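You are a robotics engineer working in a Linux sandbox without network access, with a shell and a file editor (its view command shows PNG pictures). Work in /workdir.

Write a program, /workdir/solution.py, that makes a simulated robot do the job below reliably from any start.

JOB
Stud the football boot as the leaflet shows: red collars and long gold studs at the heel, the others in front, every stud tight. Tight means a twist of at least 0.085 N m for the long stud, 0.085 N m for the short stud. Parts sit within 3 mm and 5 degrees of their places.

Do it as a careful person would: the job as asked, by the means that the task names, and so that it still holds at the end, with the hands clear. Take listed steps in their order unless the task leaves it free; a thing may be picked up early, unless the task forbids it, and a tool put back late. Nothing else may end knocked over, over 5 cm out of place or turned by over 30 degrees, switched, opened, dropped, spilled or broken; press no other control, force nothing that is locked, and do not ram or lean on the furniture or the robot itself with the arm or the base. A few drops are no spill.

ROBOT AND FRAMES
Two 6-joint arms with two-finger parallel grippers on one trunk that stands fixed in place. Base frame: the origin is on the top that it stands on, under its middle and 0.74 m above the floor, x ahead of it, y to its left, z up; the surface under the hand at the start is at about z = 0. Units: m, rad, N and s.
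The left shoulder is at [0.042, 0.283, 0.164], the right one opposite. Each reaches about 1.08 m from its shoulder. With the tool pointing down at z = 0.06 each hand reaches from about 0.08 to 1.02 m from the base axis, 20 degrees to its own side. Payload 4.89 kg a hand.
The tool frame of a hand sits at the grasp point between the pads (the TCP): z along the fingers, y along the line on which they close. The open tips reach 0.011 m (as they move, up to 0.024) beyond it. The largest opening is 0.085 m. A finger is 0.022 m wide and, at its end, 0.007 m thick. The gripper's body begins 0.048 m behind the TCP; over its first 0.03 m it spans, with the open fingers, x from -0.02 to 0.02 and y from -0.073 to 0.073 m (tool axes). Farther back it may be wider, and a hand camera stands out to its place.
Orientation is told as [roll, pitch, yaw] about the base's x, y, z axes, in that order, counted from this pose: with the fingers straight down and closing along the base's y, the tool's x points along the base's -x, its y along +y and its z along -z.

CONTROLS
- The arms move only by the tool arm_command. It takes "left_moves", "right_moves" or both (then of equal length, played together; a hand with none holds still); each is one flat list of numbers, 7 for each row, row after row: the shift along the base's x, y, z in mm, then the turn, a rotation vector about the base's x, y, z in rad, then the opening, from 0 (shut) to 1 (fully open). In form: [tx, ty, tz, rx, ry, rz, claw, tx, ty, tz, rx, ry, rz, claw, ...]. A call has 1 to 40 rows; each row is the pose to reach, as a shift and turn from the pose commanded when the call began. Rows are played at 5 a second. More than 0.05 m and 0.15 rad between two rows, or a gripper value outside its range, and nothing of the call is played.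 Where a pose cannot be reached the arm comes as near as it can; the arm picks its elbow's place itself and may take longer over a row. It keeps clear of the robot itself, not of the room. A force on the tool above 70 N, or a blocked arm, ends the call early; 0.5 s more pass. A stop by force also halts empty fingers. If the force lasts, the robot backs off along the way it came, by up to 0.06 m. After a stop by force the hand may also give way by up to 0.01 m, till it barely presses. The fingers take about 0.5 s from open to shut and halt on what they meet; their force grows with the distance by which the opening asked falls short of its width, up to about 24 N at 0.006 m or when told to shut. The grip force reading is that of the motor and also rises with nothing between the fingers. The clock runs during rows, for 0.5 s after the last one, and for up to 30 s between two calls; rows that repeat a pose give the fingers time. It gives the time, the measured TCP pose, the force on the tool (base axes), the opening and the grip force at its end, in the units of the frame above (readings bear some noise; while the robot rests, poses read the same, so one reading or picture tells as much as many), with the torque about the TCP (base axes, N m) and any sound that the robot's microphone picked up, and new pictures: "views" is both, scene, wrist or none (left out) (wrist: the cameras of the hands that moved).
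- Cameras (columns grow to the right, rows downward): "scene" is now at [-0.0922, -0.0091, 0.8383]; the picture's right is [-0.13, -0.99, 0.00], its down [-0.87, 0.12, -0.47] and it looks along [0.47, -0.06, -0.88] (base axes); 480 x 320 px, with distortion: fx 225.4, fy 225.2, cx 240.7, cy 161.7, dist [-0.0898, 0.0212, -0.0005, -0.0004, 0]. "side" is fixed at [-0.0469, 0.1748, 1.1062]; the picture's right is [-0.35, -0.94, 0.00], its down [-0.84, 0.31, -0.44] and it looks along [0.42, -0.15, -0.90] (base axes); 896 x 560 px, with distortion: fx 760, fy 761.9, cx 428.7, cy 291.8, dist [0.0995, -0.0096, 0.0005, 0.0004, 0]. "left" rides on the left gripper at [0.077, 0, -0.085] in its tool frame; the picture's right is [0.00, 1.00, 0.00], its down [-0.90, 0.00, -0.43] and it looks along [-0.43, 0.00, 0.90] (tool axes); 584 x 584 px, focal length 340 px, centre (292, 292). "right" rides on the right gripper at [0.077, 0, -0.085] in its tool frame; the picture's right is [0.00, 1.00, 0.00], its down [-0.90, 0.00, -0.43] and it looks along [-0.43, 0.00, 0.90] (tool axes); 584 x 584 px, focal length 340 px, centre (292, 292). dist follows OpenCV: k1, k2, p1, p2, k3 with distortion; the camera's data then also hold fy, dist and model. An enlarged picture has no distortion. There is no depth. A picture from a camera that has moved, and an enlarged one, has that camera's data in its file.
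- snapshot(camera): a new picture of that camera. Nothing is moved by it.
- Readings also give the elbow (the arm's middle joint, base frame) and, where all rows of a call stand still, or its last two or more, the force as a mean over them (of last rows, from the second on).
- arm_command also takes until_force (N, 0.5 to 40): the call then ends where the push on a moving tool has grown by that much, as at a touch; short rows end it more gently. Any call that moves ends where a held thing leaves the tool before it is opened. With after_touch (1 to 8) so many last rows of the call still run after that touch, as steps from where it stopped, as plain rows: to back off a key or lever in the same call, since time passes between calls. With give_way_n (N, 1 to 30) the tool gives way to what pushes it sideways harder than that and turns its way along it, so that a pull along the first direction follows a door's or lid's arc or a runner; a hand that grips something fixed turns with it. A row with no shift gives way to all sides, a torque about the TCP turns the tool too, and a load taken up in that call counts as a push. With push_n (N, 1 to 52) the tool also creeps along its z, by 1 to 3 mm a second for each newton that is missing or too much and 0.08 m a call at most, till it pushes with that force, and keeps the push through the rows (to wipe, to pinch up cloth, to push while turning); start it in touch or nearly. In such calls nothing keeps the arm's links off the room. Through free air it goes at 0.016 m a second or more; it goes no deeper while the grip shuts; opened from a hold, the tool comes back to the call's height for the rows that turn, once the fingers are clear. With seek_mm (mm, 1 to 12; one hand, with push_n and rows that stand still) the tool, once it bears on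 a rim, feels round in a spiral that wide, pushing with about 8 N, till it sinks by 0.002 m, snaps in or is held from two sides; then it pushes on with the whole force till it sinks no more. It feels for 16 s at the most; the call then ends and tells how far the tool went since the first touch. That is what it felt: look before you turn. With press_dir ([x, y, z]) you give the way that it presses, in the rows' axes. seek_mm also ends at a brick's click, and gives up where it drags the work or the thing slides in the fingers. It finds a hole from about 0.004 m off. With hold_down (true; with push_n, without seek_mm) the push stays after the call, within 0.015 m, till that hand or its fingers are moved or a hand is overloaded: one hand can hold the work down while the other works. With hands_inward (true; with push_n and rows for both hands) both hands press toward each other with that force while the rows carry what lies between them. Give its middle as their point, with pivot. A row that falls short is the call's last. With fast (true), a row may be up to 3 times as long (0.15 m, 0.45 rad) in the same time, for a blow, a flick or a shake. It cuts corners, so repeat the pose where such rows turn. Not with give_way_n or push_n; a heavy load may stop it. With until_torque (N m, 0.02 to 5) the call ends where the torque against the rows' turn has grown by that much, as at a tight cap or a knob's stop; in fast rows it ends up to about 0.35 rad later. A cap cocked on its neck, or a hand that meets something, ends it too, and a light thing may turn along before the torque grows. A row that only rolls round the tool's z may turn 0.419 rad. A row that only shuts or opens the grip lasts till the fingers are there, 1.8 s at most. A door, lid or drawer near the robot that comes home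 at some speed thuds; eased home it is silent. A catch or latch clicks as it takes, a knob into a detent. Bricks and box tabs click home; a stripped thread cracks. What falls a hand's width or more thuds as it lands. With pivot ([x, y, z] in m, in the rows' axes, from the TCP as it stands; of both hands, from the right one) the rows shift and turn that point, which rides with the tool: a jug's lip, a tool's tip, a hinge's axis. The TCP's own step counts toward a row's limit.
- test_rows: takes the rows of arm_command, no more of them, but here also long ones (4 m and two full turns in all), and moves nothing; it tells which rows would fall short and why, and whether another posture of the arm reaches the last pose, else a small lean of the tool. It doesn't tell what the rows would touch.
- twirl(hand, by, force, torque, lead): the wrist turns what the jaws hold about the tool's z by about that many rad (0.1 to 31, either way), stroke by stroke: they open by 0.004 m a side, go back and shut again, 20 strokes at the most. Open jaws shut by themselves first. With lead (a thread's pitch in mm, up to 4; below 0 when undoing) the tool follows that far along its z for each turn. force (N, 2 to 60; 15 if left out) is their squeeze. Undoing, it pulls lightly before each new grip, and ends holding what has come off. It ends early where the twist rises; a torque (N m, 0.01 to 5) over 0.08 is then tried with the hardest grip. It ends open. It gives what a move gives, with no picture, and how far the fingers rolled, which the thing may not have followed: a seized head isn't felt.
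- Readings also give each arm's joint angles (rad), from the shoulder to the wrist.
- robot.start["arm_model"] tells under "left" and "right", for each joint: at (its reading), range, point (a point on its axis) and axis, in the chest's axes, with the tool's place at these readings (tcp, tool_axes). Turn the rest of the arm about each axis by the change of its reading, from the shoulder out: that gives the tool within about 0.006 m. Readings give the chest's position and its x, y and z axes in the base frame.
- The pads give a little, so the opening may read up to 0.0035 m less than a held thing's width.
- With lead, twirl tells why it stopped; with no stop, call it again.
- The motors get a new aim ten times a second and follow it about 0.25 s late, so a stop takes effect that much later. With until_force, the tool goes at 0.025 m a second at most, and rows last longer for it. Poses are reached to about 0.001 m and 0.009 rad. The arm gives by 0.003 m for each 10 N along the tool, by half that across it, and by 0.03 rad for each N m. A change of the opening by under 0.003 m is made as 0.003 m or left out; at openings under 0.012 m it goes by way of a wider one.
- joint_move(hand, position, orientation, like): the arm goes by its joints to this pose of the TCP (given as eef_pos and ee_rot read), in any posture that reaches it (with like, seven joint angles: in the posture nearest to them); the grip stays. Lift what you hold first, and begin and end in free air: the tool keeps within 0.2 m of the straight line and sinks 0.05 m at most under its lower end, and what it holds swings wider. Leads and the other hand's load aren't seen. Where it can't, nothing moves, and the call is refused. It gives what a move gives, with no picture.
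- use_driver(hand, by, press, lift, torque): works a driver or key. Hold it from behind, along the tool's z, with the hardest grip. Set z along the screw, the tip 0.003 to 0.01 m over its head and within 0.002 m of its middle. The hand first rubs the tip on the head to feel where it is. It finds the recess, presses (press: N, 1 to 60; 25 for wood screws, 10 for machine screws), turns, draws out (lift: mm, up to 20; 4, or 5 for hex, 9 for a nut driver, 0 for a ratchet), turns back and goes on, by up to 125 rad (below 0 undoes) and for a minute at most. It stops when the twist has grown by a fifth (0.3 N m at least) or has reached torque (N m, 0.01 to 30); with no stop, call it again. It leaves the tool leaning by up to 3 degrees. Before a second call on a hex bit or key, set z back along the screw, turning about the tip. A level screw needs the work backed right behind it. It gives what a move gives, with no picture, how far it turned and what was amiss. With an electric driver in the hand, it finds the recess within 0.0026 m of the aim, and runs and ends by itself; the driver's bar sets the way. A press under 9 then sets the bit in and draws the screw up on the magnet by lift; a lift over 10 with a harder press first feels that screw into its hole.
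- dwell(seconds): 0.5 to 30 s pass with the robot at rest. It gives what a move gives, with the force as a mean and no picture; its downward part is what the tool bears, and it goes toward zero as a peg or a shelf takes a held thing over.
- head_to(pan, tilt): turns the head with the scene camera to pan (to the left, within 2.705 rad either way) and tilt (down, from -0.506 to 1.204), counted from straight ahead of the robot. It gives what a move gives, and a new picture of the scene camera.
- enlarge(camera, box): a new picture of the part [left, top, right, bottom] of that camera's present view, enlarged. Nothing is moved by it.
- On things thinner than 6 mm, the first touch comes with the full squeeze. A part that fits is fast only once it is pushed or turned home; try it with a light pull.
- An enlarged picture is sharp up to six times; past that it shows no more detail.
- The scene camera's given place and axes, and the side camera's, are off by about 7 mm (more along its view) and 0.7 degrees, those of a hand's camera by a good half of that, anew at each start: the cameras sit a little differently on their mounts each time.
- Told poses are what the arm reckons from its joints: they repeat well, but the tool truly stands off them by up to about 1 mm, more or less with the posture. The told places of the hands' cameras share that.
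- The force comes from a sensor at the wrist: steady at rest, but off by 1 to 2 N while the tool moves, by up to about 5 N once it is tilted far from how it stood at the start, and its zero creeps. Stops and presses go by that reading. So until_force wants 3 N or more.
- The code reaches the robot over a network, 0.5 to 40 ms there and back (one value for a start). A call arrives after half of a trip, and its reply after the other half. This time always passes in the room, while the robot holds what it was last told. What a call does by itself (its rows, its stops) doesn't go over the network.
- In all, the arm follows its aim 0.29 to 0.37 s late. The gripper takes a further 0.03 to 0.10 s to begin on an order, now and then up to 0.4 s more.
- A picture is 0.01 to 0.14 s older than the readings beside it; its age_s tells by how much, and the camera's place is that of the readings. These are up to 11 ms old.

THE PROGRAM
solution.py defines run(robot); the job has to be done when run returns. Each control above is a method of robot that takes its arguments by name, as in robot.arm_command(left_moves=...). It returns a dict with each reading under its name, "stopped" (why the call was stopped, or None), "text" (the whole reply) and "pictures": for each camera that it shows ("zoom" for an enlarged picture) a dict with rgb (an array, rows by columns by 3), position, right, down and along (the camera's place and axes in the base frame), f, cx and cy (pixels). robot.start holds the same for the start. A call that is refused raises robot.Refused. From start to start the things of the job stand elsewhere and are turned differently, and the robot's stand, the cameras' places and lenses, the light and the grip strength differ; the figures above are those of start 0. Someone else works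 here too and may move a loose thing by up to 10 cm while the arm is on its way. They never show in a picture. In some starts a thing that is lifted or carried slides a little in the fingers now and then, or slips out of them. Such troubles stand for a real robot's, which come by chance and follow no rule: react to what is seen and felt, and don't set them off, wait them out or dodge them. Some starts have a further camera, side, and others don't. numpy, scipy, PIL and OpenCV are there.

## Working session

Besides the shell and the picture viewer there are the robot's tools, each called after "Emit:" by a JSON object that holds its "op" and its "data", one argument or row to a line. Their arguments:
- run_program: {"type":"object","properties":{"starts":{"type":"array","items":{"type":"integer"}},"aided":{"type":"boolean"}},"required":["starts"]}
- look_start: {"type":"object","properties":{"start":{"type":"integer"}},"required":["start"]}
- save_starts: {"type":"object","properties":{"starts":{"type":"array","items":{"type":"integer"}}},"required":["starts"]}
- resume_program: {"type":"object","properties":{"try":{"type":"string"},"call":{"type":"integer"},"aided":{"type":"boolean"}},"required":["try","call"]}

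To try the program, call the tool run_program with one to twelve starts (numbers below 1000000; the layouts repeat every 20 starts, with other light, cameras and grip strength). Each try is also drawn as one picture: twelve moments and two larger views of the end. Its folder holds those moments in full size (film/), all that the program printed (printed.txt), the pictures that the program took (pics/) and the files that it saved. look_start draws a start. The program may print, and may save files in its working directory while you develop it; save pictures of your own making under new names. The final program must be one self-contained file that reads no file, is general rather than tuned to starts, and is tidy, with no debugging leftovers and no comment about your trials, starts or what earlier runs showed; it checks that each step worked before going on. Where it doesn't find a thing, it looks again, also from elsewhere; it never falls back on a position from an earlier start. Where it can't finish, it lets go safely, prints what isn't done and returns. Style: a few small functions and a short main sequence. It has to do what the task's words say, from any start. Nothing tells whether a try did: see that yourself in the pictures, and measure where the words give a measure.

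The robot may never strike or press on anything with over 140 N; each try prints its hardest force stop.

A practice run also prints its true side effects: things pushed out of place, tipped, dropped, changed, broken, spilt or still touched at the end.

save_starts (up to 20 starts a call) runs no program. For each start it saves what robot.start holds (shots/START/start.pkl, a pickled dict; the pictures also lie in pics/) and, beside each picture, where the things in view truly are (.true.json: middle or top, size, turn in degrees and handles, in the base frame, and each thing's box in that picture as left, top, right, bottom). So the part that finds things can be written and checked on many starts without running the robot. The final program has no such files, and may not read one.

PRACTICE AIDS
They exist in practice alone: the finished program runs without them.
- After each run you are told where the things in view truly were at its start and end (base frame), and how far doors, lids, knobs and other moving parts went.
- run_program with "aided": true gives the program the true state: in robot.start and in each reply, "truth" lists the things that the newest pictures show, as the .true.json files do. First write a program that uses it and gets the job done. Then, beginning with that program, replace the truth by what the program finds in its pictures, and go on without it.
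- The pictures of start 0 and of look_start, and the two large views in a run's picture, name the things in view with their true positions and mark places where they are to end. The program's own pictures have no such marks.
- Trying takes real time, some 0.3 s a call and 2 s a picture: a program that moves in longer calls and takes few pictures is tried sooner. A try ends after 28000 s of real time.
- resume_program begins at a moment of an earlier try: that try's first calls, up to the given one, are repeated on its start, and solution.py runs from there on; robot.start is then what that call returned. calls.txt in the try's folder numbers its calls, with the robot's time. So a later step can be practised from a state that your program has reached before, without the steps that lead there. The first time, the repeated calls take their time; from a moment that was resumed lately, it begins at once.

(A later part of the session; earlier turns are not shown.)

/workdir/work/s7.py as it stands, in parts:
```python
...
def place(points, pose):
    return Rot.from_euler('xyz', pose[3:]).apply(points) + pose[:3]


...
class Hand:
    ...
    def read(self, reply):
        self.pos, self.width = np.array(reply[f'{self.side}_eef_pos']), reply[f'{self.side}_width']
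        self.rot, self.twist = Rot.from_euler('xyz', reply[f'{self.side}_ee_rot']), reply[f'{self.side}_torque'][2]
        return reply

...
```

```bash
cd /workdir && wc -l work/s7.py && cat work/s7.py | head -420
```

```text
634 work/s7.py
"""Studs a football boot as its leaflet shows: the left hand sets the collars, the right hand screws the studs in.

Things are found by fitting their outlines to the hand cameras' pictures; seating and screwing go by touch.
A pose is six numbers in the base frame: a position, then roll, pitch and yaw. A part's origin is the middle of the
face that it stands on; a stud that lies on its side has a roll of a quarter turn.
"""
from collections import namedtuple

import cv2
import numpy as np
from scipy.ndimage import map_coordinates
from scipy.optimize import least_squares
from scipy.spatial.transform import Rotation as Rot

MM = 0.001
UP = np.array([0.0, 0.0, 1.0])
HIGH = 0.26         # TCP height at which a held part clears the studded boot
TIP = 23.5 * MM     # from the TCP to the ends of the shut fingers
GAP = 10 * MM       # how much wider than a part the fingers stand to pass it
PITCH = 0.8 * MM    # of the studs' thread
STARTED = 15 * MM   # height of a stud's head over the sole where its thread begins
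THREAD = 32.0       # rad that a started stud turns till it sits on its collar
SEATED = 0.18       # N m: the peak of twist that ends the screwing down
TIGHT = 0.085       # N m: the twist that counts as tight
SLANT = 0.85        # lean of a hand that takes a lying stud, which it can then hold upright over the sole


class Trouble(Exception):
    """A step did not work."""


def check(condition, complaint):
    if not condition:
        raise Trouble(complaint)


# ---------------------------------------------------------------- shapes

def yawed(yaw, lean=0.0):
    return Rot.from_euler('ZY', (yaw, lean))


def upright(point, yaw=0.0):
    return np.r_[point, 0, 0, yaw]


def lies(pose):
    return pose[3] != 0


def place(points, pose):
    return Rot.from_euler('xyz', pose[3:]).apply(points) + pose[:3]


def rings(*sections, corners=32):
    """Corners of level rings, each given as (radius, height) in mm."""
    angles = np.arange(corners) * 2 * np.pi / corners
    return np.array([(r * np.cos(a), r * np.sin(a), z) for r, z in sections for a in angles]) * MM


def stud_head(height, *hexagons):
    return np.vstack([rings(*hexagons, corners=6), rings((6.8, 8), (5.9, height - 3), (4.5, height - 1), (2, height))])


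# The sole in the boot's own frame, x toward the toe.
SOLE_Z = 165 * MM
SOLE = np.array([(-137, 0), (-134, 11), (-128, 20.5), (-120, 27.5), (-104, 33), (-88, 35), (-48, 37), (-24, 39),
                 (16, 44.5), (48, 46), (64, 46), (80, 42), (104, 30.5), (124, 19), (132, 8.5), (136, -4), (132, -16),
                 (120, -27), (104, -35), (80, -44), (60, -46), (40, -44), (0, -37), (-32, -34), (-88, -34.5),
                 (-104, -33), (-120, -27.5), (-128, -20.5), (-134, -11)]) * MM
STRIPES = [np.array([(-68, y - 2), (8, y - 2), (8, y + 2), (-68, y + 2)]) * MM for y in (-7, 7)]
SOCKETS = np.array([(-98.2, 21, 0), (-98.2, -21, 0), (30, 29, 0), (30, -29, 0), (85, 22, 0), (85, -22, 0)]) * MM
HEEL, FRONT = (0, 1), (2, 3, 4, 5)

# The gripper's wrist, camera, bracket and knuckles, from the TCP of a hand that points straight down.
BODY = np.vstack([rings((41, 100), (41, 130), (41, 160), corners=16)] + [
    np.array([(x, y, z) for y in (-half, half) for z in heights]) * MM
    for x, half, heights in ((-98, 18, (88, 115)), (59, 16, (85, 120)), (-16, 68, (40, 75)), (16, 68, (40, 75)))])

# colour: weights of red, green and blue that set a thing off from its ground.
# standing, lying: heights at which a loose part's origin can rest in that way, that on its board first.
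Kind = namedtuple('Kind', 'name colour shape width standing lying', defaults=(0, (), ()))
RED, YELLOW, SILVER = (1, -1, 0), (0, 1, -1), (-1, 0, 1)
SOCKET = Kind('socket', YELLOW, rings((4.97, 0), (4.97, 6)))
RED_COLLAR = Kind('red collar', RED, rings((10.48, 0), (10.48, 9)), 21 * MM,
                  (9 * MM, 0, 20 * MM, SOLE_Z, SOLE_Z + 6 * MM))
YELLOW_COLLAR = RED_COLLAR._replace(name='yellow collar', colour=YELLOW)
LONG_STUD = Kind('long stud', YELLOW, stud_head(17, (8.08, 0), (8.08, 8)), 14 * MM,
                 (20 * MM, 28 * MM, 8 * MM, SOLE_Z + 8 * MM, SOLE_Z + STARTED), (27 * MM, 7 * MM, SOLE_Z + 7 * MM))
# Silver mirrors its ground: only the top of a standing stud shows, and only against wood.
SHORT_STUD = Kind('short stud', SILVER, stud_head(13, (8.08, 8)), 14 * MM, (20 * MM, 28 * MM, 8 * MM))


def is_collar(kind):
    return kind.name.endswith('collar')


def beside_sole(boot, point):
    """How far a point lies outside the sole's outline, seen from above."""
    local = yawed(-boot[5]).apply(point - boot[:3])
    return -cv2.pointPolygonTest(np.float32(SOLE), tuple(local[:2]), True)


# ---------------------------------------------------------------- seeing

class View:
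    """A picture with its camera. A hand camera's mount is its offset from the TCP and its twist, in its own axes."""

    def __init__(self, picture, tcp=None, mount=None):
        self.picture, self.rgb, self.tcp = picture, picture['rgb'], tcp
        self.eye, self.axes = picture['position'], np.array([picture[k] for k in ('right', 'down', 'along')])
        if mount is not None:
            self.eye, self.axes = tcp + mount[:3] @ self.axes, Rot.from_rotvec(mount[3:]).as_matrix() @ self.axes

    def project(self, points):
        lens, local = self.picture, (points - self.eye) @ self.axes.T
        xy = local[..., :2] / np.maximum(local[..., 2:], MM)
        k1, k2 = lens.get('dist', (0, 0))[:2]
        r2 = (xy ** 2).sum(-1, keepdims=True)
        focal = lens['f'], lens.get('fy', lens['f'])
        return xy * (1 + r2 * (k1 + r2 * k2)) * focal + (lens['cx'] - 0.5, lens['cy'] - 0.5)

    def scale(self, point):
        """Pixels to the metre at that point."""
        return self.picture['f'] / ((point - self.eye) @ self.axes[2])

    def at_height(self, point, z):
        """Where the line of sight through a point meets that height."""
        return self.eye + (point - self.eye) * (z - self.eye[2]) / (point[2] - self.eye[2])

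    def plan(self, middle, half, step):
        """The level plane round middle as seen from above: the image, what of it is in sight, each pixel's place."""
        ticks = np.arange(-half, half + step / 2, step)
        grid = np.stack([*np.meshgrid(ticks, ticks), np.zeros((len(ticks),) * 2)], -1) + middle
        px = np.clip(self.project(grid), -9, 9999).astype(np.float32)
        seen = ((px >= 0) & (px <= np.array(self.rgb.shape[1::-1]) - 1)).all(-1)
        if self.tcp is not None:
            seen &= px[..., 1] < 350 + 0.25 * abs(px[..., 0] - 292)     # above the gripper
        rgb = cv2.GaussianBlur(self.rgb, (0, 0), max(0.3, 0.4 * step * abs(self.scale(middle))))
        return cv2.remap(rgb, px, None, cv2.INTER_LINEAR), seen, grid


def tint(rgb, colour, ground):
    """How much of a colour each pixel shows against its ground."""
    ground = np.float32(ground) + 5
    burnt = (rgb > 250) & (ground < 200) & (False, True, False)     # overexposed yellow has more green than it reads
    return (rgb * np.where(burnt, 1.4, 1) / ground) @ colour


def sample(image, px):
    return map_coordinates(image, [px[..., 1], px[..., 0]], order=1, mode='nearest')


def outline(view, shape, pose, count=72):
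    """Points of a convex shape along its outline in the picture, their pixels and the outward normals there."""
    px = view.project(place(shape, pose))
    hull = cv2.convexHull(px.astype(np.float32), returnPoints=False).ravel()
    hull = np.r_[hull, hull[0]]
    sides = np.diff(px[hull], axis=0)
    length = np.r_[0, np.cumsum(np.linalg.norm(sides, axis=1))]
    at = (np.arange(count) + 0.5) / count * length[-1]
    points = np.stack([np.interp(at, length, c) for c in shape[hull].T], 1)
    normals = sides[np.searchsorted(length, at) - 1] @ [[0, -1], [1, 0]]
    return points, view.project(place(points, pose)), normals / np.linalg.norm(normals, axis=1, keepdims=True)


def fit(view, kind, pose, free=(0, 1), search=8 * MM):
    """Moves the free numbers of a pose till the outline lies on colour edges; also gives the share of it that does."""
    pose, free, per_mm = np.array(pose, float), list(free), view.scale(pose[:3]) * MM
    points, px, normals = outline(view, kind.shape, pose)
    ground = [np.median(sample(view.rgb[..., c], px + 5 * per_mm * normals)) for c in range(3)]
    blur, span = max(0.7, 0.12 * per_mm), max(1.5, 0.5 * per_mm)
    image = cv2.GaussianBlur(tint(view.rgb, kind.colour, ground), (0, 0), blur)

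    def contrast(at, gap):
        return sample(image, at - gap * normals) - sample(image, at + gap * normals)

    def misses(values):
        pose[free] = values
        return ((view.project(place(points, pose)) - edges) * normals).sum(1) * weight / per_mm

    ticks = np.arange(-search / MM * per_mm, search / MM * per_mm, span / 2)
    shifts = np.stack(np.meshgrid(ticks, ticks), -1).reshape(-1, 1, 2)
    edges, weight = px + shifts[np.clip(contrast(px + shifts, span), -0.05, 0.3).sum(1).argmax()], 1
    for reach in (1.0, 0.7, 0.5, 0.4, 0.4, 0.4):
        pose[free] = least_squares(misses, pose[free], loss='cauchy', f_scale=0.375 * reach,
                                   x_scale=np.repeat([MM, 0.1], 3)[free]).x
        points, px, normals = outline(view, kind.shape, pose)
        offsets = np.linspace(-1, 1, 41) * max(2.5, reach * per_mm)
        drops = contrast(px + offsets[:, None, None] * normals, blur)
        best = offsets[drops.argmax(0)]
        edges, weight = px + best[:, None] * normals, np.clip(drops.max(0) / 0.06, 0.01, 1)
    return pose, np.mean((abs(best) < max(1.0, 0.25 * per_mm)) & (weight > 0.6))


def find_sole(view, middle, half, step=2.5 * MM):
    """Rough pose of the boot from its white, striped sole, or None."""
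    rgb, seen, grid = view.plan(np.r_[middle[:2], SOLE_Z], half, step)
    white = np.log(rgb.min(2).astype(np.float32) + 20)
    white[~seen] = white[seen].mean()
    size, best, boot = int(0.15 / step), 0.42, None

    def drawn(polygons, yaw):
        corners = [yawed(yaw).apply(np.c_[p, np.zeros(len(p))])[:, :2] / step + size for p in polygons]
        return cv2.fillPoly(np.zeros((2 * size + 1,) * 2, np.float32), [np.int32(c * 16) for c in corners], 1, shift=4)

    for yaw in np.radians(np.arange(0, 360, 3)):
        sole = drawn([SOLE], yaw)
        match = cv2.matchTemplate(white, sole - drawn(STRIPES, yaw), cv2.TM_CCOEFF_NORMED,
                                  mask=cv2.dilate(sole, np.ones((7, 7), np.uint8)))
        _, score, _, (u, v) = cv2.minMaxLoc(np.nan_to_num(match, nan=0, posinf=0, neginf=0))
        if score > best:
            best, boot = score, upright(grid[v + size, u + size], yaw)
    return boot


def spots(view, kind, middle):
    """Places on the level round middle that show a patch of a part's colour and size, the likeliest first."""
    rgb, seen, grid = view.plan(middle + 8 * MM * UP, 0.22, MM)
    colour = np.clip(tint(rgb, kind.colour, cv2.medianBlur(rgb, 45)), -0.1, 0.5) * seen
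    radius, distance = kind.width / 2 / MM, np.hypot(*np.mgrid[-20:21, -20:21])
    inside = (distance < radius) & (distance > (5 if is_collar(kind) else -1))
    around = (distance > radius + 4) & (distance < radius + 9)
    score = cv2.filter2D(colour, -1, inside / inside.sum()) - 2 * cv2.filter2D(abs(colour), -1, around / around.sum())
    while score.max() > 0.2:
        u, v = cv2.minMaxLoc(score)[3]
        cv2.circle(score, (u, v), 15, 0, -1)
        yield grid[v, u] - 8 * MM * UP


# ---------------------------------------------------------------- moving

# A part in the hand: where it was taken, the lean that holds it upright, and its origin in the axes of yawed().
Grip = namedtuple('Grip', 'kind pos rot lean offset')


class Hand:
    def __init__(self, robot, side):
        self.robot, self.side, self.outward = robot, side, 1 if side == 'left' else -1
        self.shoulder = np.array(robot.start['arm_model'][side]['point'][0][:2])
        self.read(robot.start)
        self.opening, self.grip = self.width, None
        self.first_picture, self.first_rot = robot.snapshot(camera=side)['pictures'][side], self.rot
        camera = View(self.first_picture)
        self.mount = np.r_[camera.axes @ (camera.eye - self.pos), 0, 0, 0]

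    def read(self, reply):
        self.pos, self.width = np.array(reply[f'{self.side}_eef_pos']), reply[f'{self.side}_width']
        self.rot, self.twist = Rot.from_euler('xyz', reply[f'{self.side}_ee_rot']), reply[f'{self.side}_torque'][2]
        return reply

    def holds(self):
        return self.grip is not None and abs(self.width - self.grip.kind.width) < 3 * MM

    def part(self):
        """Where the held part is."""
        return self.pos + self.rot.apply(self.grip.offset)

    def shift(self, by=(0, 0, 0), turn=(0, 0, 0), opening=None, step=0.04, **options):
        """Moves in a straight line; gives the reason if the move was stopped."""
        self.opening = self.opening if opening is None else opening
        count = int(np.ceil(max(1, np.linalg.norm(by) / step, np.linalg.norm(turn) / 0.14)))
        shares = np.minimum(np.arange(1, count + 2) / count, 1)
        rows = np.c_[np.outer(shares, np.r_[np.array(by) / MM, turn]), np.full(count + 1, min(1, self.opening / 0.085))]
        return self.read(self.robot.arm_command(**{f'{self.side}_moves': rows.ravel().tolist()}, **options))['stopped']

    def turn_to(self, rot):
        return (rot * self.rot.inv()).as_rotvec()

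    def go(self, pos, rot=None, **options):
        """Moves to a pose; tells whether the hand got there."""
        rot = self.rot if rot is None else rot
        self.shift(pos - self.pos, self.turn_to(rot), **options)
        return np.linalg.norm(pos - self.pos) < 3 * MM and np.linalg.norm(self.turn_to(rot)) < 0.03

    def reaches(self, *poses):
        rows = np.ravel([np.r_[(pos - self.pos) / MM, self.turn_to(rot), 0.3] for pos, rot in poses])
        return 'fall short' not in self.robot.test_rows(**{f'{self.side}_moves': rows.tolist()})['text']

    def rise(self):
        return self.go(np.r_[self.pos[:2], max(HIGH, self.pos[2])])

    def release(self):
        self.shift(opening=self.grip.kind.width + GAP)
        self.grip = None

    def stand_by(self):
        self.go(np.array([0.34, 0.35 * self.outward, 0.33]), yawed(0))

    def park(self):
        """Swings the arm out to its side, clear of the other's work."""
        self.go(np.r_[self.pos[:2], max(0.3, self.pos[2])])
        self.stand_by()
        self.go(np.array([0.25, 0.9 * self.outward, 0.4]))

    def look(self):
        return View(self.robot.snapshot(camera=self.side)['pictures'][self.side], self.pos, self.mount)

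    def zoom(self, point, half=22 * MM):
        """An enlarged view of the surroundings of a point."""
        turn = self.rot * self.first_rot.inv()
        axes = {k: turn.apply(self.first_picture[k]) for k in ('right', 'down', 'along')}
        camera = View({**self.first_picture, **axes}, self.pos, self.mount)
        side = np.clip(half * camera.scale(point), 49, 290)
        middle = np.clip(camera.project(point), side, 583 - side)
        box = np.r_[middle - side, middle + side].astype(int).tolist()
        return View(self.robot.enlarge(camera=self.side, box=box)['pictures']['zoom'], self.pos, self.mount)


# ---------------------------------------------------------------- finding the boot

def spot_boot(robot):
    """Rough pose of the boot, from the head's camera."""
    pan, tilt = robot.start['head pan, tilt']
    for turn in (0, 0.4, -0.4):
        boot = find_sole(View(robot.head_to(pan=pan + turn, tilt=tilt)['pictures']['scene']), (0.3, 0), 0.45)
        if boot is not None:
            return boot
    raise Trouble('the boot is not in sight')


def relocate(hand, boot):
    """Looks at the boot from higher up, and corrects its pose if it stands elsewhere."""
    hand.rise()
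    hand.go(np.r_[boot[:2] + (0.02, 0), 0.36], yawed(0))
    seen = find_sole(hand.look(), boot, 0.3)
    if seen is not None and np.linalg.norm(place(SOCKETS, seen) - place(SOCKETS, boot), axis=1).max() > 8 * MM:
        boot[:] = seen


def sight_sockets(hand, boot):
    """Views the bare sockets from several sides; gives (view, socket number, pixel) for each one made out."""
    sightings = []
    for along, height, yaw in ((0, 0.29, 0), (0.055, 0.225, 1.3), (-0.08, 0.225, -1.3), (0.055, 0.225, -1.3),
                               (-0.06, 0.25, 1.3), (0.03, 0.24, 0)):
        hand.go(np.r_[place([along, 0, 0], boot)[:2], height], yawed(yaw))
        hand.shift()
        view = hand.look()
        if not sightings:
            boot = find_sole(view, boot, 0.25)
            check(boot is not None, 'the sole is not in sight')
        for k, socket in enumerate(place(SOCKETS, boot)):
            if np.all(abs(view.project(socket) - (292, 210)) < (260, 180)):
                pose, support = fit(view, SOCKET, upright(socket), free=(0, 1, 2), search=16 * MM)
                if support > 0.5:
                    sightings.append((view, k, view.project(pose[:3] + 3 * MM * UP)))
    return sightings


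def calibrate(hand, boot):
    """Finds how the hand's camera truly sits and, with it, the boot's exact pose."""
    sightings = sight_sockets(hand, boot)
    check(len(sightings) >= 10, 'too few sockets are made out')

    def misses(x):
        sockets = place(SOCKETS, upright([x[6], x[7], SOLE_Z + 3 * MM], x[8]))
        return np.concatenate([View(v.picture, v.tcp, x[:6]).project(sockets[k]) - px for v, k, px in sightings])

    best = least_squares(misses, np.r_[hand.mount, boot[[0, 1, 5]]], loss='soft_l1', f_scale=0.3, x_scale=MM)
    check(np.percentile(abs(best.fun), 80) < 2.5, 'the views of the sockets disagree')
    hand.mount, boot[[0, 1, 5]] = best.x[:6], best.x[6:]


def get_ready(hand, boot):
    hand.stand_by()
    for _ in range(3):
        try:
            return calibrate(hand, boot)
        except Trouble as why:
            print(f'{hand.side} camera: {why}')
            relocate(hand, boot)
    raise Trouble('the boot could not be measured')


# ---------------------------------------------------------------- fetching a part

def sight(hand, kind, pose):
    """Where a thing that should be at a pose is seen, or None."""
    seen, support = fit(hand.zoom(pose[:3]), kind, pose)
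    return seen[:3] if support > 0.5 else None


def stands_at(hand, kind, pose):
    seen = sight(hand, kind, pose)
    return seen is not None and np.linalg.norm(seen - pose[:3]) < 3 * MM


def measure(hand, kind, point):
    """Pose of a loose part near a point, or None; one way of resting after another is tried till it fits well."""
    view, best, found = hand.zoom(point + 6 * MM * UP), 0.5, None
    free, yaws = ((0, 1), (0,)) if is_collar(kind) else ((0, 1, 5), (0, 0.35, 0.7))
    ways = [(z, 0, yaws) for z in kind.standing] + [(z, np.pi / 2, np.arange(10) * np.pi / 5) for z in kind.lying]
    for z, roll, yaws in [way for way in ways if abs(way[0] - point[2]) < 0.05]:
        for yaw in yaws:
            pose, support = fit(view, kind, np.r_[view.at_height(point, z), roll, 0, yaw], free)
            if support > best:
                best, found = support, pose
        if best > 0.75:
            break
    return found


def find_on_sole(hand, kind, boot, k, yaw):
    """Looks on the boot for the part that was meant for socket k; gives its pose and the sockets round it, or None."""
    sockets = place(SOCKETS, boot)
    hand.go(np.r_[boot[:2] + (0.02, 0), 0.36], yawed(yaw), opening=0.085)
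    for point in spots(hand.look(), kind, boot[:3]):
        fitted = any(np.linalg.norm(point - socket) < 15 * MM for socket in sockets[:k])
        pose = None if fitted or beside_sole(boot, point) > 0 else measure(hand, kind, point)
        if pose is not None:
            return pose, [socket for socket in sockets if np.linalg.norm(socket[:2] - pose[:2]) > 8 * MM]
    return None


def find_on_table(hand, kind, boot, yaw):
    """Looks for a loose part beside the boot, from one place after another; gives its pose and the collars near it."""
    for ahead, aside, height in ((0.33, 0.25, 0.3), (0.42, 0.2, 0.33), (0.33, 0.4, 0.33), (0.24, 0.12, 0.33),
                                 (0.55, 0, 0.33), (0.33, -0.15, 0.33)):
        hand.go(np.array([ahead, boot[1] + hand.outward * aside, height]), yawed(yaw), opening=0.085)
        view, middle = hand.look(), np.r_[hand.pos[:2] - (0.04, 0), kind.standing[0]]
```

```bash
cd /workdir && sed -n 420,640p work/s7.py
```

```text
        view, middle = hand.look(), np.r_[hand.pos[:2] - (0.04, 0), kind.standing[0]]
        collars = [*spots(view, RED_COLLAR, middle), *spots(view, YELLOW_COLLAR, middle)]
        for point in spots(view, kind, middle):
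            on_boot = beside_sole(boot, view.at_height(point, SOLE_Z + 0.01)) < 0
            pose = None if on_boot else measure(hand, kind, point)
            if pose is not None:
                return pose, [p for p in collars if np.linalg.norm(p - point) > 15 * MM]
    raise Trouble('none is in sight')


def grip_pose(pose, yaw, lean):
    """The hand's pose with the fingers' ends beside a part, touching what it rests on."""
    foot = place([0, -7 * MM, 6 * MM], pose) if lies(pose) else pose[:3]
    rot, ahead = yawed(yaw, lean), np.clip(25 * lean, -6, 6) * MM
    return foot + rot.apply([-ahead, 0, TIP]) + (11 * MM - abs(ahead)) * abs(np.sin(lean)) * UP, rot


def grip_yaws(kind, pose):
    """The hand's yaws that suit a part: any for a collar, along a stud's flats, toward a lying one's head."""
    if is_collar(kind):
        return np.radians(np.arange(-120, 121, 15))
    if lies(pose):
        return [pose[5] - np.pi / 2]
    return (pose[5] + np.pi / 6) % (np.pi / 3) - np.pi / 6 + np.pi / 3 * np.arange(-2, 3)


def crowding(kind, point, yaw, neighbours):
    """How far neighbouring parts reach into the room that the open fingers need round a part."""
    fingers = np.array([11 * MM, (kind.width + GAP) / 2 + 8 * MM])
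    gaps = [np.linalg.norm(np.maximum(abs(yawed(-yaw).apply(p - point)[:2]) - fingers, 0)) for p in neighbours]
    return sum(max(0, kind.width / 2 + 3 * MM - gap) for gap in gaps)


def plan_grip(hand, kind, pose, neighbours, boot, favoured):
    """Yaw and lean of a grip that the arm reaches: clear of all else, near the favoured yaw, as upright as can be."""
    options = []
    for yaw in grip_yaws(kind, pose):
        for lean in np.linspace(-0.48, 0.48, 13):
            tcp, rot = grip_pose(pose, yaw, lean)
            wrist = tcp + rot.apply(0.242 * UP)
            if np.linalg.norm(wrist[:2] - hand.shoulder) > 0.25 - 0.1 * abs(lean):
                room = min(beside_sole(boot, p) for p in tcp + rot.apply(BODY)) if tcp[2] < SOLE_Z else 1
                overlap = max(0, 0.015 - room) + 2 * crowding(kind, pose[:3], yaw, neighbours)
                options.append((abs(yaw - favoured) + 10 * abs(lean) + 500 * overlap, yaw, lean))
    for _, yaw, lean in sorted(options)[:40]:
        tcp, rot = grip_pose(pose, yaw, lean)
        if hand.reaches((np.r_[tcp[:2], HIGH], rot), (tcp - 3 * MM * UP, rot)):
            return yaw, lean
    raise Trouble('it is out of reach')


def grasp(hand, kind, pose, yaw, lean):
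    """Comes down beside a part till the fingers touch, shuts them and lifts it."""
    tcp, rot = grip_pose(pose, yaw, lean)
    hand.go(tcp + 0.02 * UP, rot)
    hand.shift(-0.023 * UP, until_force=3)
    check(hand.pos[2] < tcp[2] + 4 * MM, 'the fingers came down on something')
    hand.shift(1.2 * MM * UP)
    check(lies(pose) or stands_at(hand, kind, pose), 'it is not between the fingers')
    hand.shift(opening=0)
    hand.grip = Grip(kind, hand.pos, rot, lean - pose[3], hand.rot.inv().apply(pose[:3] - hand.pos) * (1, 0, 1))
    check(hand.holds(), 'the fingers missed it')
    hand.shift(0.02 * UP, step=0.01)
    hand.rise()
    check(hand.holds(), 'it slipped out')


def regrasp(hand, boot, lean):
    """Lays a stud that was taken lying on the sole, and takes it anew at a slant."""
    kind, pose = hand.grip.kind, np.r_[place([-0.03, 0, 7 * MM], boot), np.pi / 2, 0, 0.5]
    yaw, = grip_yaws(kind, pose)
    rot = yawed(yaw, lean)
    hand.go(np.r_[pose[:2], HIGH], yawed(0, lean))
    hand.go(pose[:3] + 0.02 * UP - rot.apply(hand.grip.offset), rot)
    hand.shift(-0.023 * UP, until_force=3)
    hand.release()
    hand.shift(0.02 * UP)
    grasp(hand, kind, pose, yaw, SLANT)
    hand.go(hand.pos, yawed(np.pi / 3))


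def pick(hand, kind, pose, neighbours, boot, favoured):
    yaw, lean = plan_grip(hand, kind, pose, neighbours, boot, favoured)
    tcp, rot = grip_pose(pose, yaw, lean)
    hand.go(np.r_[tcp[:2], HIGH], rot, opening=kind.width + GAP)
    check(hand.go(tcp + rot.apply(0.05 * UP), rot, until_force=10), 'the way to it is blocked')
    seen = measure(hand, kind, pose[:3])
    check(seen is not None and lies(seen) == lies(pose), 'it is no longer where it was seen')
    grasp(hand, kind, seen, yaw, lean)
    if lies(pose):
        regrasp(hand, boot, lean)


def put_back(hand):
    pos, rot = hand.grip.pos, hand.grip.rot
    hand.go(np.r_[pos[:2], HIGH], rot)
    hand.go(pos + 0.02 * UP, rot, until_force=10)
    hand.go(pos - 3 * MM * UP, rot, until_force=3)
    hand.release()
    hand.rise()


# ---------------------------------------------------------------- fitting a part

def lower(hand, boot, k, target, favoured, roll=0.0):
    """Lowers the held part onto its target at socket k, leaving room for a roll; gives the socket's exact place."""
    socket = place(SOCKETS, boot)[k]

    def over(yaw, height):
        rot = yawed(yaw, hand.grip.lean)
        return socket + rot.apply(height / np.cos(hand.grip.lean) * UP - hand.grip.offset), rot

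    hand.go(np.r_[boot[:2], HIGH])
    yaw = next((yaw for yaw in roll / 2 + favoured / 2 + np.array([0, 0.5, -0.5, 1, -1])
                if hand.reaches(over(yaw, 0.05), *[over(yaw - r, 0) for r in np.linspace(0, roll, 4)])), None)
    check(yaw is not None and hand.go(*over(yaw, 0.055)), 'its socket is out of reach')
    check(hand.holds(), 'it slipped out')
    seen, rot = sight(hand, target, upright(socket)), yawed(yaw, hand.grip.lean)
    if seen is None:
        relocate(hand, boot)
        raise Trouble(f'the {target.name} is not where it should be')
    hand.go(seen + (0.016 if target is SOCKET else 0.024) * UP - rot.apply(hand.grip.offset), rot)
    touched = hand.shift(-0.02 * UP, until_force=3)
    check(hand.holds(), 'it slipped out')
    check(touched, 'it met nothing')
    return seen


def set_collar(hand, boot, k, favoured):
    kind = hand.grip.kind
    socket = lower(hand, boot, k, SOCKET, favoured)
    felt = None
    for feeling in ({}, {'seek_mm': 4}):
        if hand.part()[2] > socket[2] + 3 * MM:
            felt = hand.shift(push_n=6, press_dir=[0, 0, -1], **feeling)
    check(hand.part()[2] < socket[2] + 4 * MM or 'sank' in (felt or ''), 'it does not go over its socket')
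    hand.release()
    hand.shift(0.02 * UP)
    hand.shift(hand.rot.apply(0.035 * UP))
    check(stands_at(hand, kind, upright(socket)), 'it does not sit on its socket')
    return socket


def start_stud(hand, boot, k, favoured):
    favoured, roll = (4.0, 1.2) if hand.grip.lean < -0.5 else (favoured, 2.1)   # a slanted wrist keeps to its side
    socket = lower(hand, boot, k, RED_COLLAR if k in HEEL else YELLOW_COLLAR, favoured, roll)
    hand.shift(turn=-roll * UP, push_n=5, press_dir=[0, 0, -1], pivot=(hand.part() - hand.pos).tolist())
    before = hand.pos[2]
    hand.shift(5 * MM * UP, step=MM, until_force=3)
    check(hand.pos[2] < before + 2 * MM, 'its thread did not catch')
    hand.release()
    return socket


def screw_down(hand, socket):
    """Screws a started stud in; tells whether the twist rose at the end of its thread."""
    turned = 0.0
    for _ in range(6):
        height = STARTED - min(turned, THREAD) / (2 * np.pi) * PITCH
        hand.go(socket + (height + TIP) * UP, yawed(hand.rot.as_euler('ZYX')[0]))
        reply = hand.read(hand.robot.twirl(hand=hand.side, by=4 * np.pi, force=15, torque=SEATED, lead=PITCH / MM))
        turned += reply['fingers rolled']
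        if 'torque asked' in (reply['stopped'] or ''):
            return turned > 0.75 * THREAD
    return False


def tighten(hand):
    """Turns a seated stud on in small steps; tells whether their mean twist came to be well over TIGHT."""
    wide, zero, twists, tight = hand.opening, hand.twist, [], False
    hand.shift(opening=0)
    while not tight and len(twists) < 10:
        hand.shift(turn=-0.03 * UP)
        twists.append(hand.twist - zero)
        tight = len(twists) >= 4 and np.mean(twists[-4:]) > 1.4 * TIGHT
    hand.shift(opening=wide)
    return tight


def mount(hand, kind, boot, k):
    """Fits a part to socket k, trying anew from another side when a step fails; tells whether that worked."""
    for attempt, favoured in enumerate((0, 0.8, -0.8, 1.6, 0, -1.6)):
        try:
            if not hand.holds():
                fallen = find_on_sole(hand, kind, boot, k, favoured / 2) if attempt % 2 else None
                pick(hand, kind, *(fallen or find_on_table(hand, kind, boot, favoured / 2)), boot, favoured)
            socket = (set_collar if is_collar(kind) else start_stud)(hand, boot, k, favoured)
            done = is_collar(kind) or (screw_down(hand, socket) and tighten(hand))
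            hand.rise()
            return done
        except Trouble as why:
            print(f'{kind.name} for socket {k + 1}: {why}')
        hand.rise()
        if hand.holds() and attempt % 2:    # for a fresh grip, or for good
            put_back(hand)
    return False


def run(robot):
    left, right = Hand(robot, 'left'), Hand(robot, 'right')
    try:
        boot = spot_boot(robot)
        left.park()
        for hand in (right, left):
            get_ready(hand, boot)
            hand.park()
    except Trouble as why:
        print(f'Not done: no part is fitted, since {why}.')
        return
    for hand, kind, sockets in ((left, RED_COLLAR, HEEL), (right, LONG_STUD, HEEL),
                                (left, YELLOW_COLLAR, FRONT), (right, SHORT_STUD, FRONT)):
        for k in sockets:
            if not mount(hand, kind, boot, k):
                print(f'Not done: the {kind.name} for socket {k + 1}.')
        hand.park()
```

```bash
cd /workdir && cp work/s7.py work/s8.py && python3 - <<'EOF'
p='work/s8.py'
s=open(p).read()
a='''    """Lays a stud that was taken lying on the sole, and takes it anew at a slant."""'''
b='''    """Sets a stud that is held on its side down on the sole, where there is room to take it anew at a slant."""'''
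assert a in s; s=s.replace(a,b)
a='''    favoured, roll = (4.0, 1.2) if hand.grip.lean < -0.5 else (favoured, 2.1)   # a slanted wrist keeps to its side
'''
b='''    """Turns the held stud into its socket and tries it with a light pull; gives the socket's exact place."""
    roll = 2.1
    if hand.grip.lean < -0.5:   # a slanted wrist has to keep to its own side of the boot
        favoured, roll = 4.0, 1.2
'''
assert a in s; s=s.replace(a,b)
open(p,'w').write(s)
EOF
python3 -m py_compile work/s8.py && awk 'length>120' work/s8.py; cp work/s8.py solution.py; diff work/s7.py solution.py
```

```text
488c488
<     """Lays a stud that was taken lying on the sole, and takes it anew at a slant."""
---
>     """Sets a stud that is held on its side down on the sole, where there is room to take it anew at a slant."""
564c564,567
<     favoured, roll = (4.0, 1.2) if hand.grip.lean < -0.5 else (favoured, 2.1)   # a slanted wrist keeps to its side
---
>     """Turns the held stud into its socket and tries it with a light pull; gives the socket's exact place."""
>     roll = 2.1
>     if hand.grip.lean < -0.5:   # a slanted wrist has to keep to its own side of the boot
>         favoured, roll = 4.0, 1.2
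```

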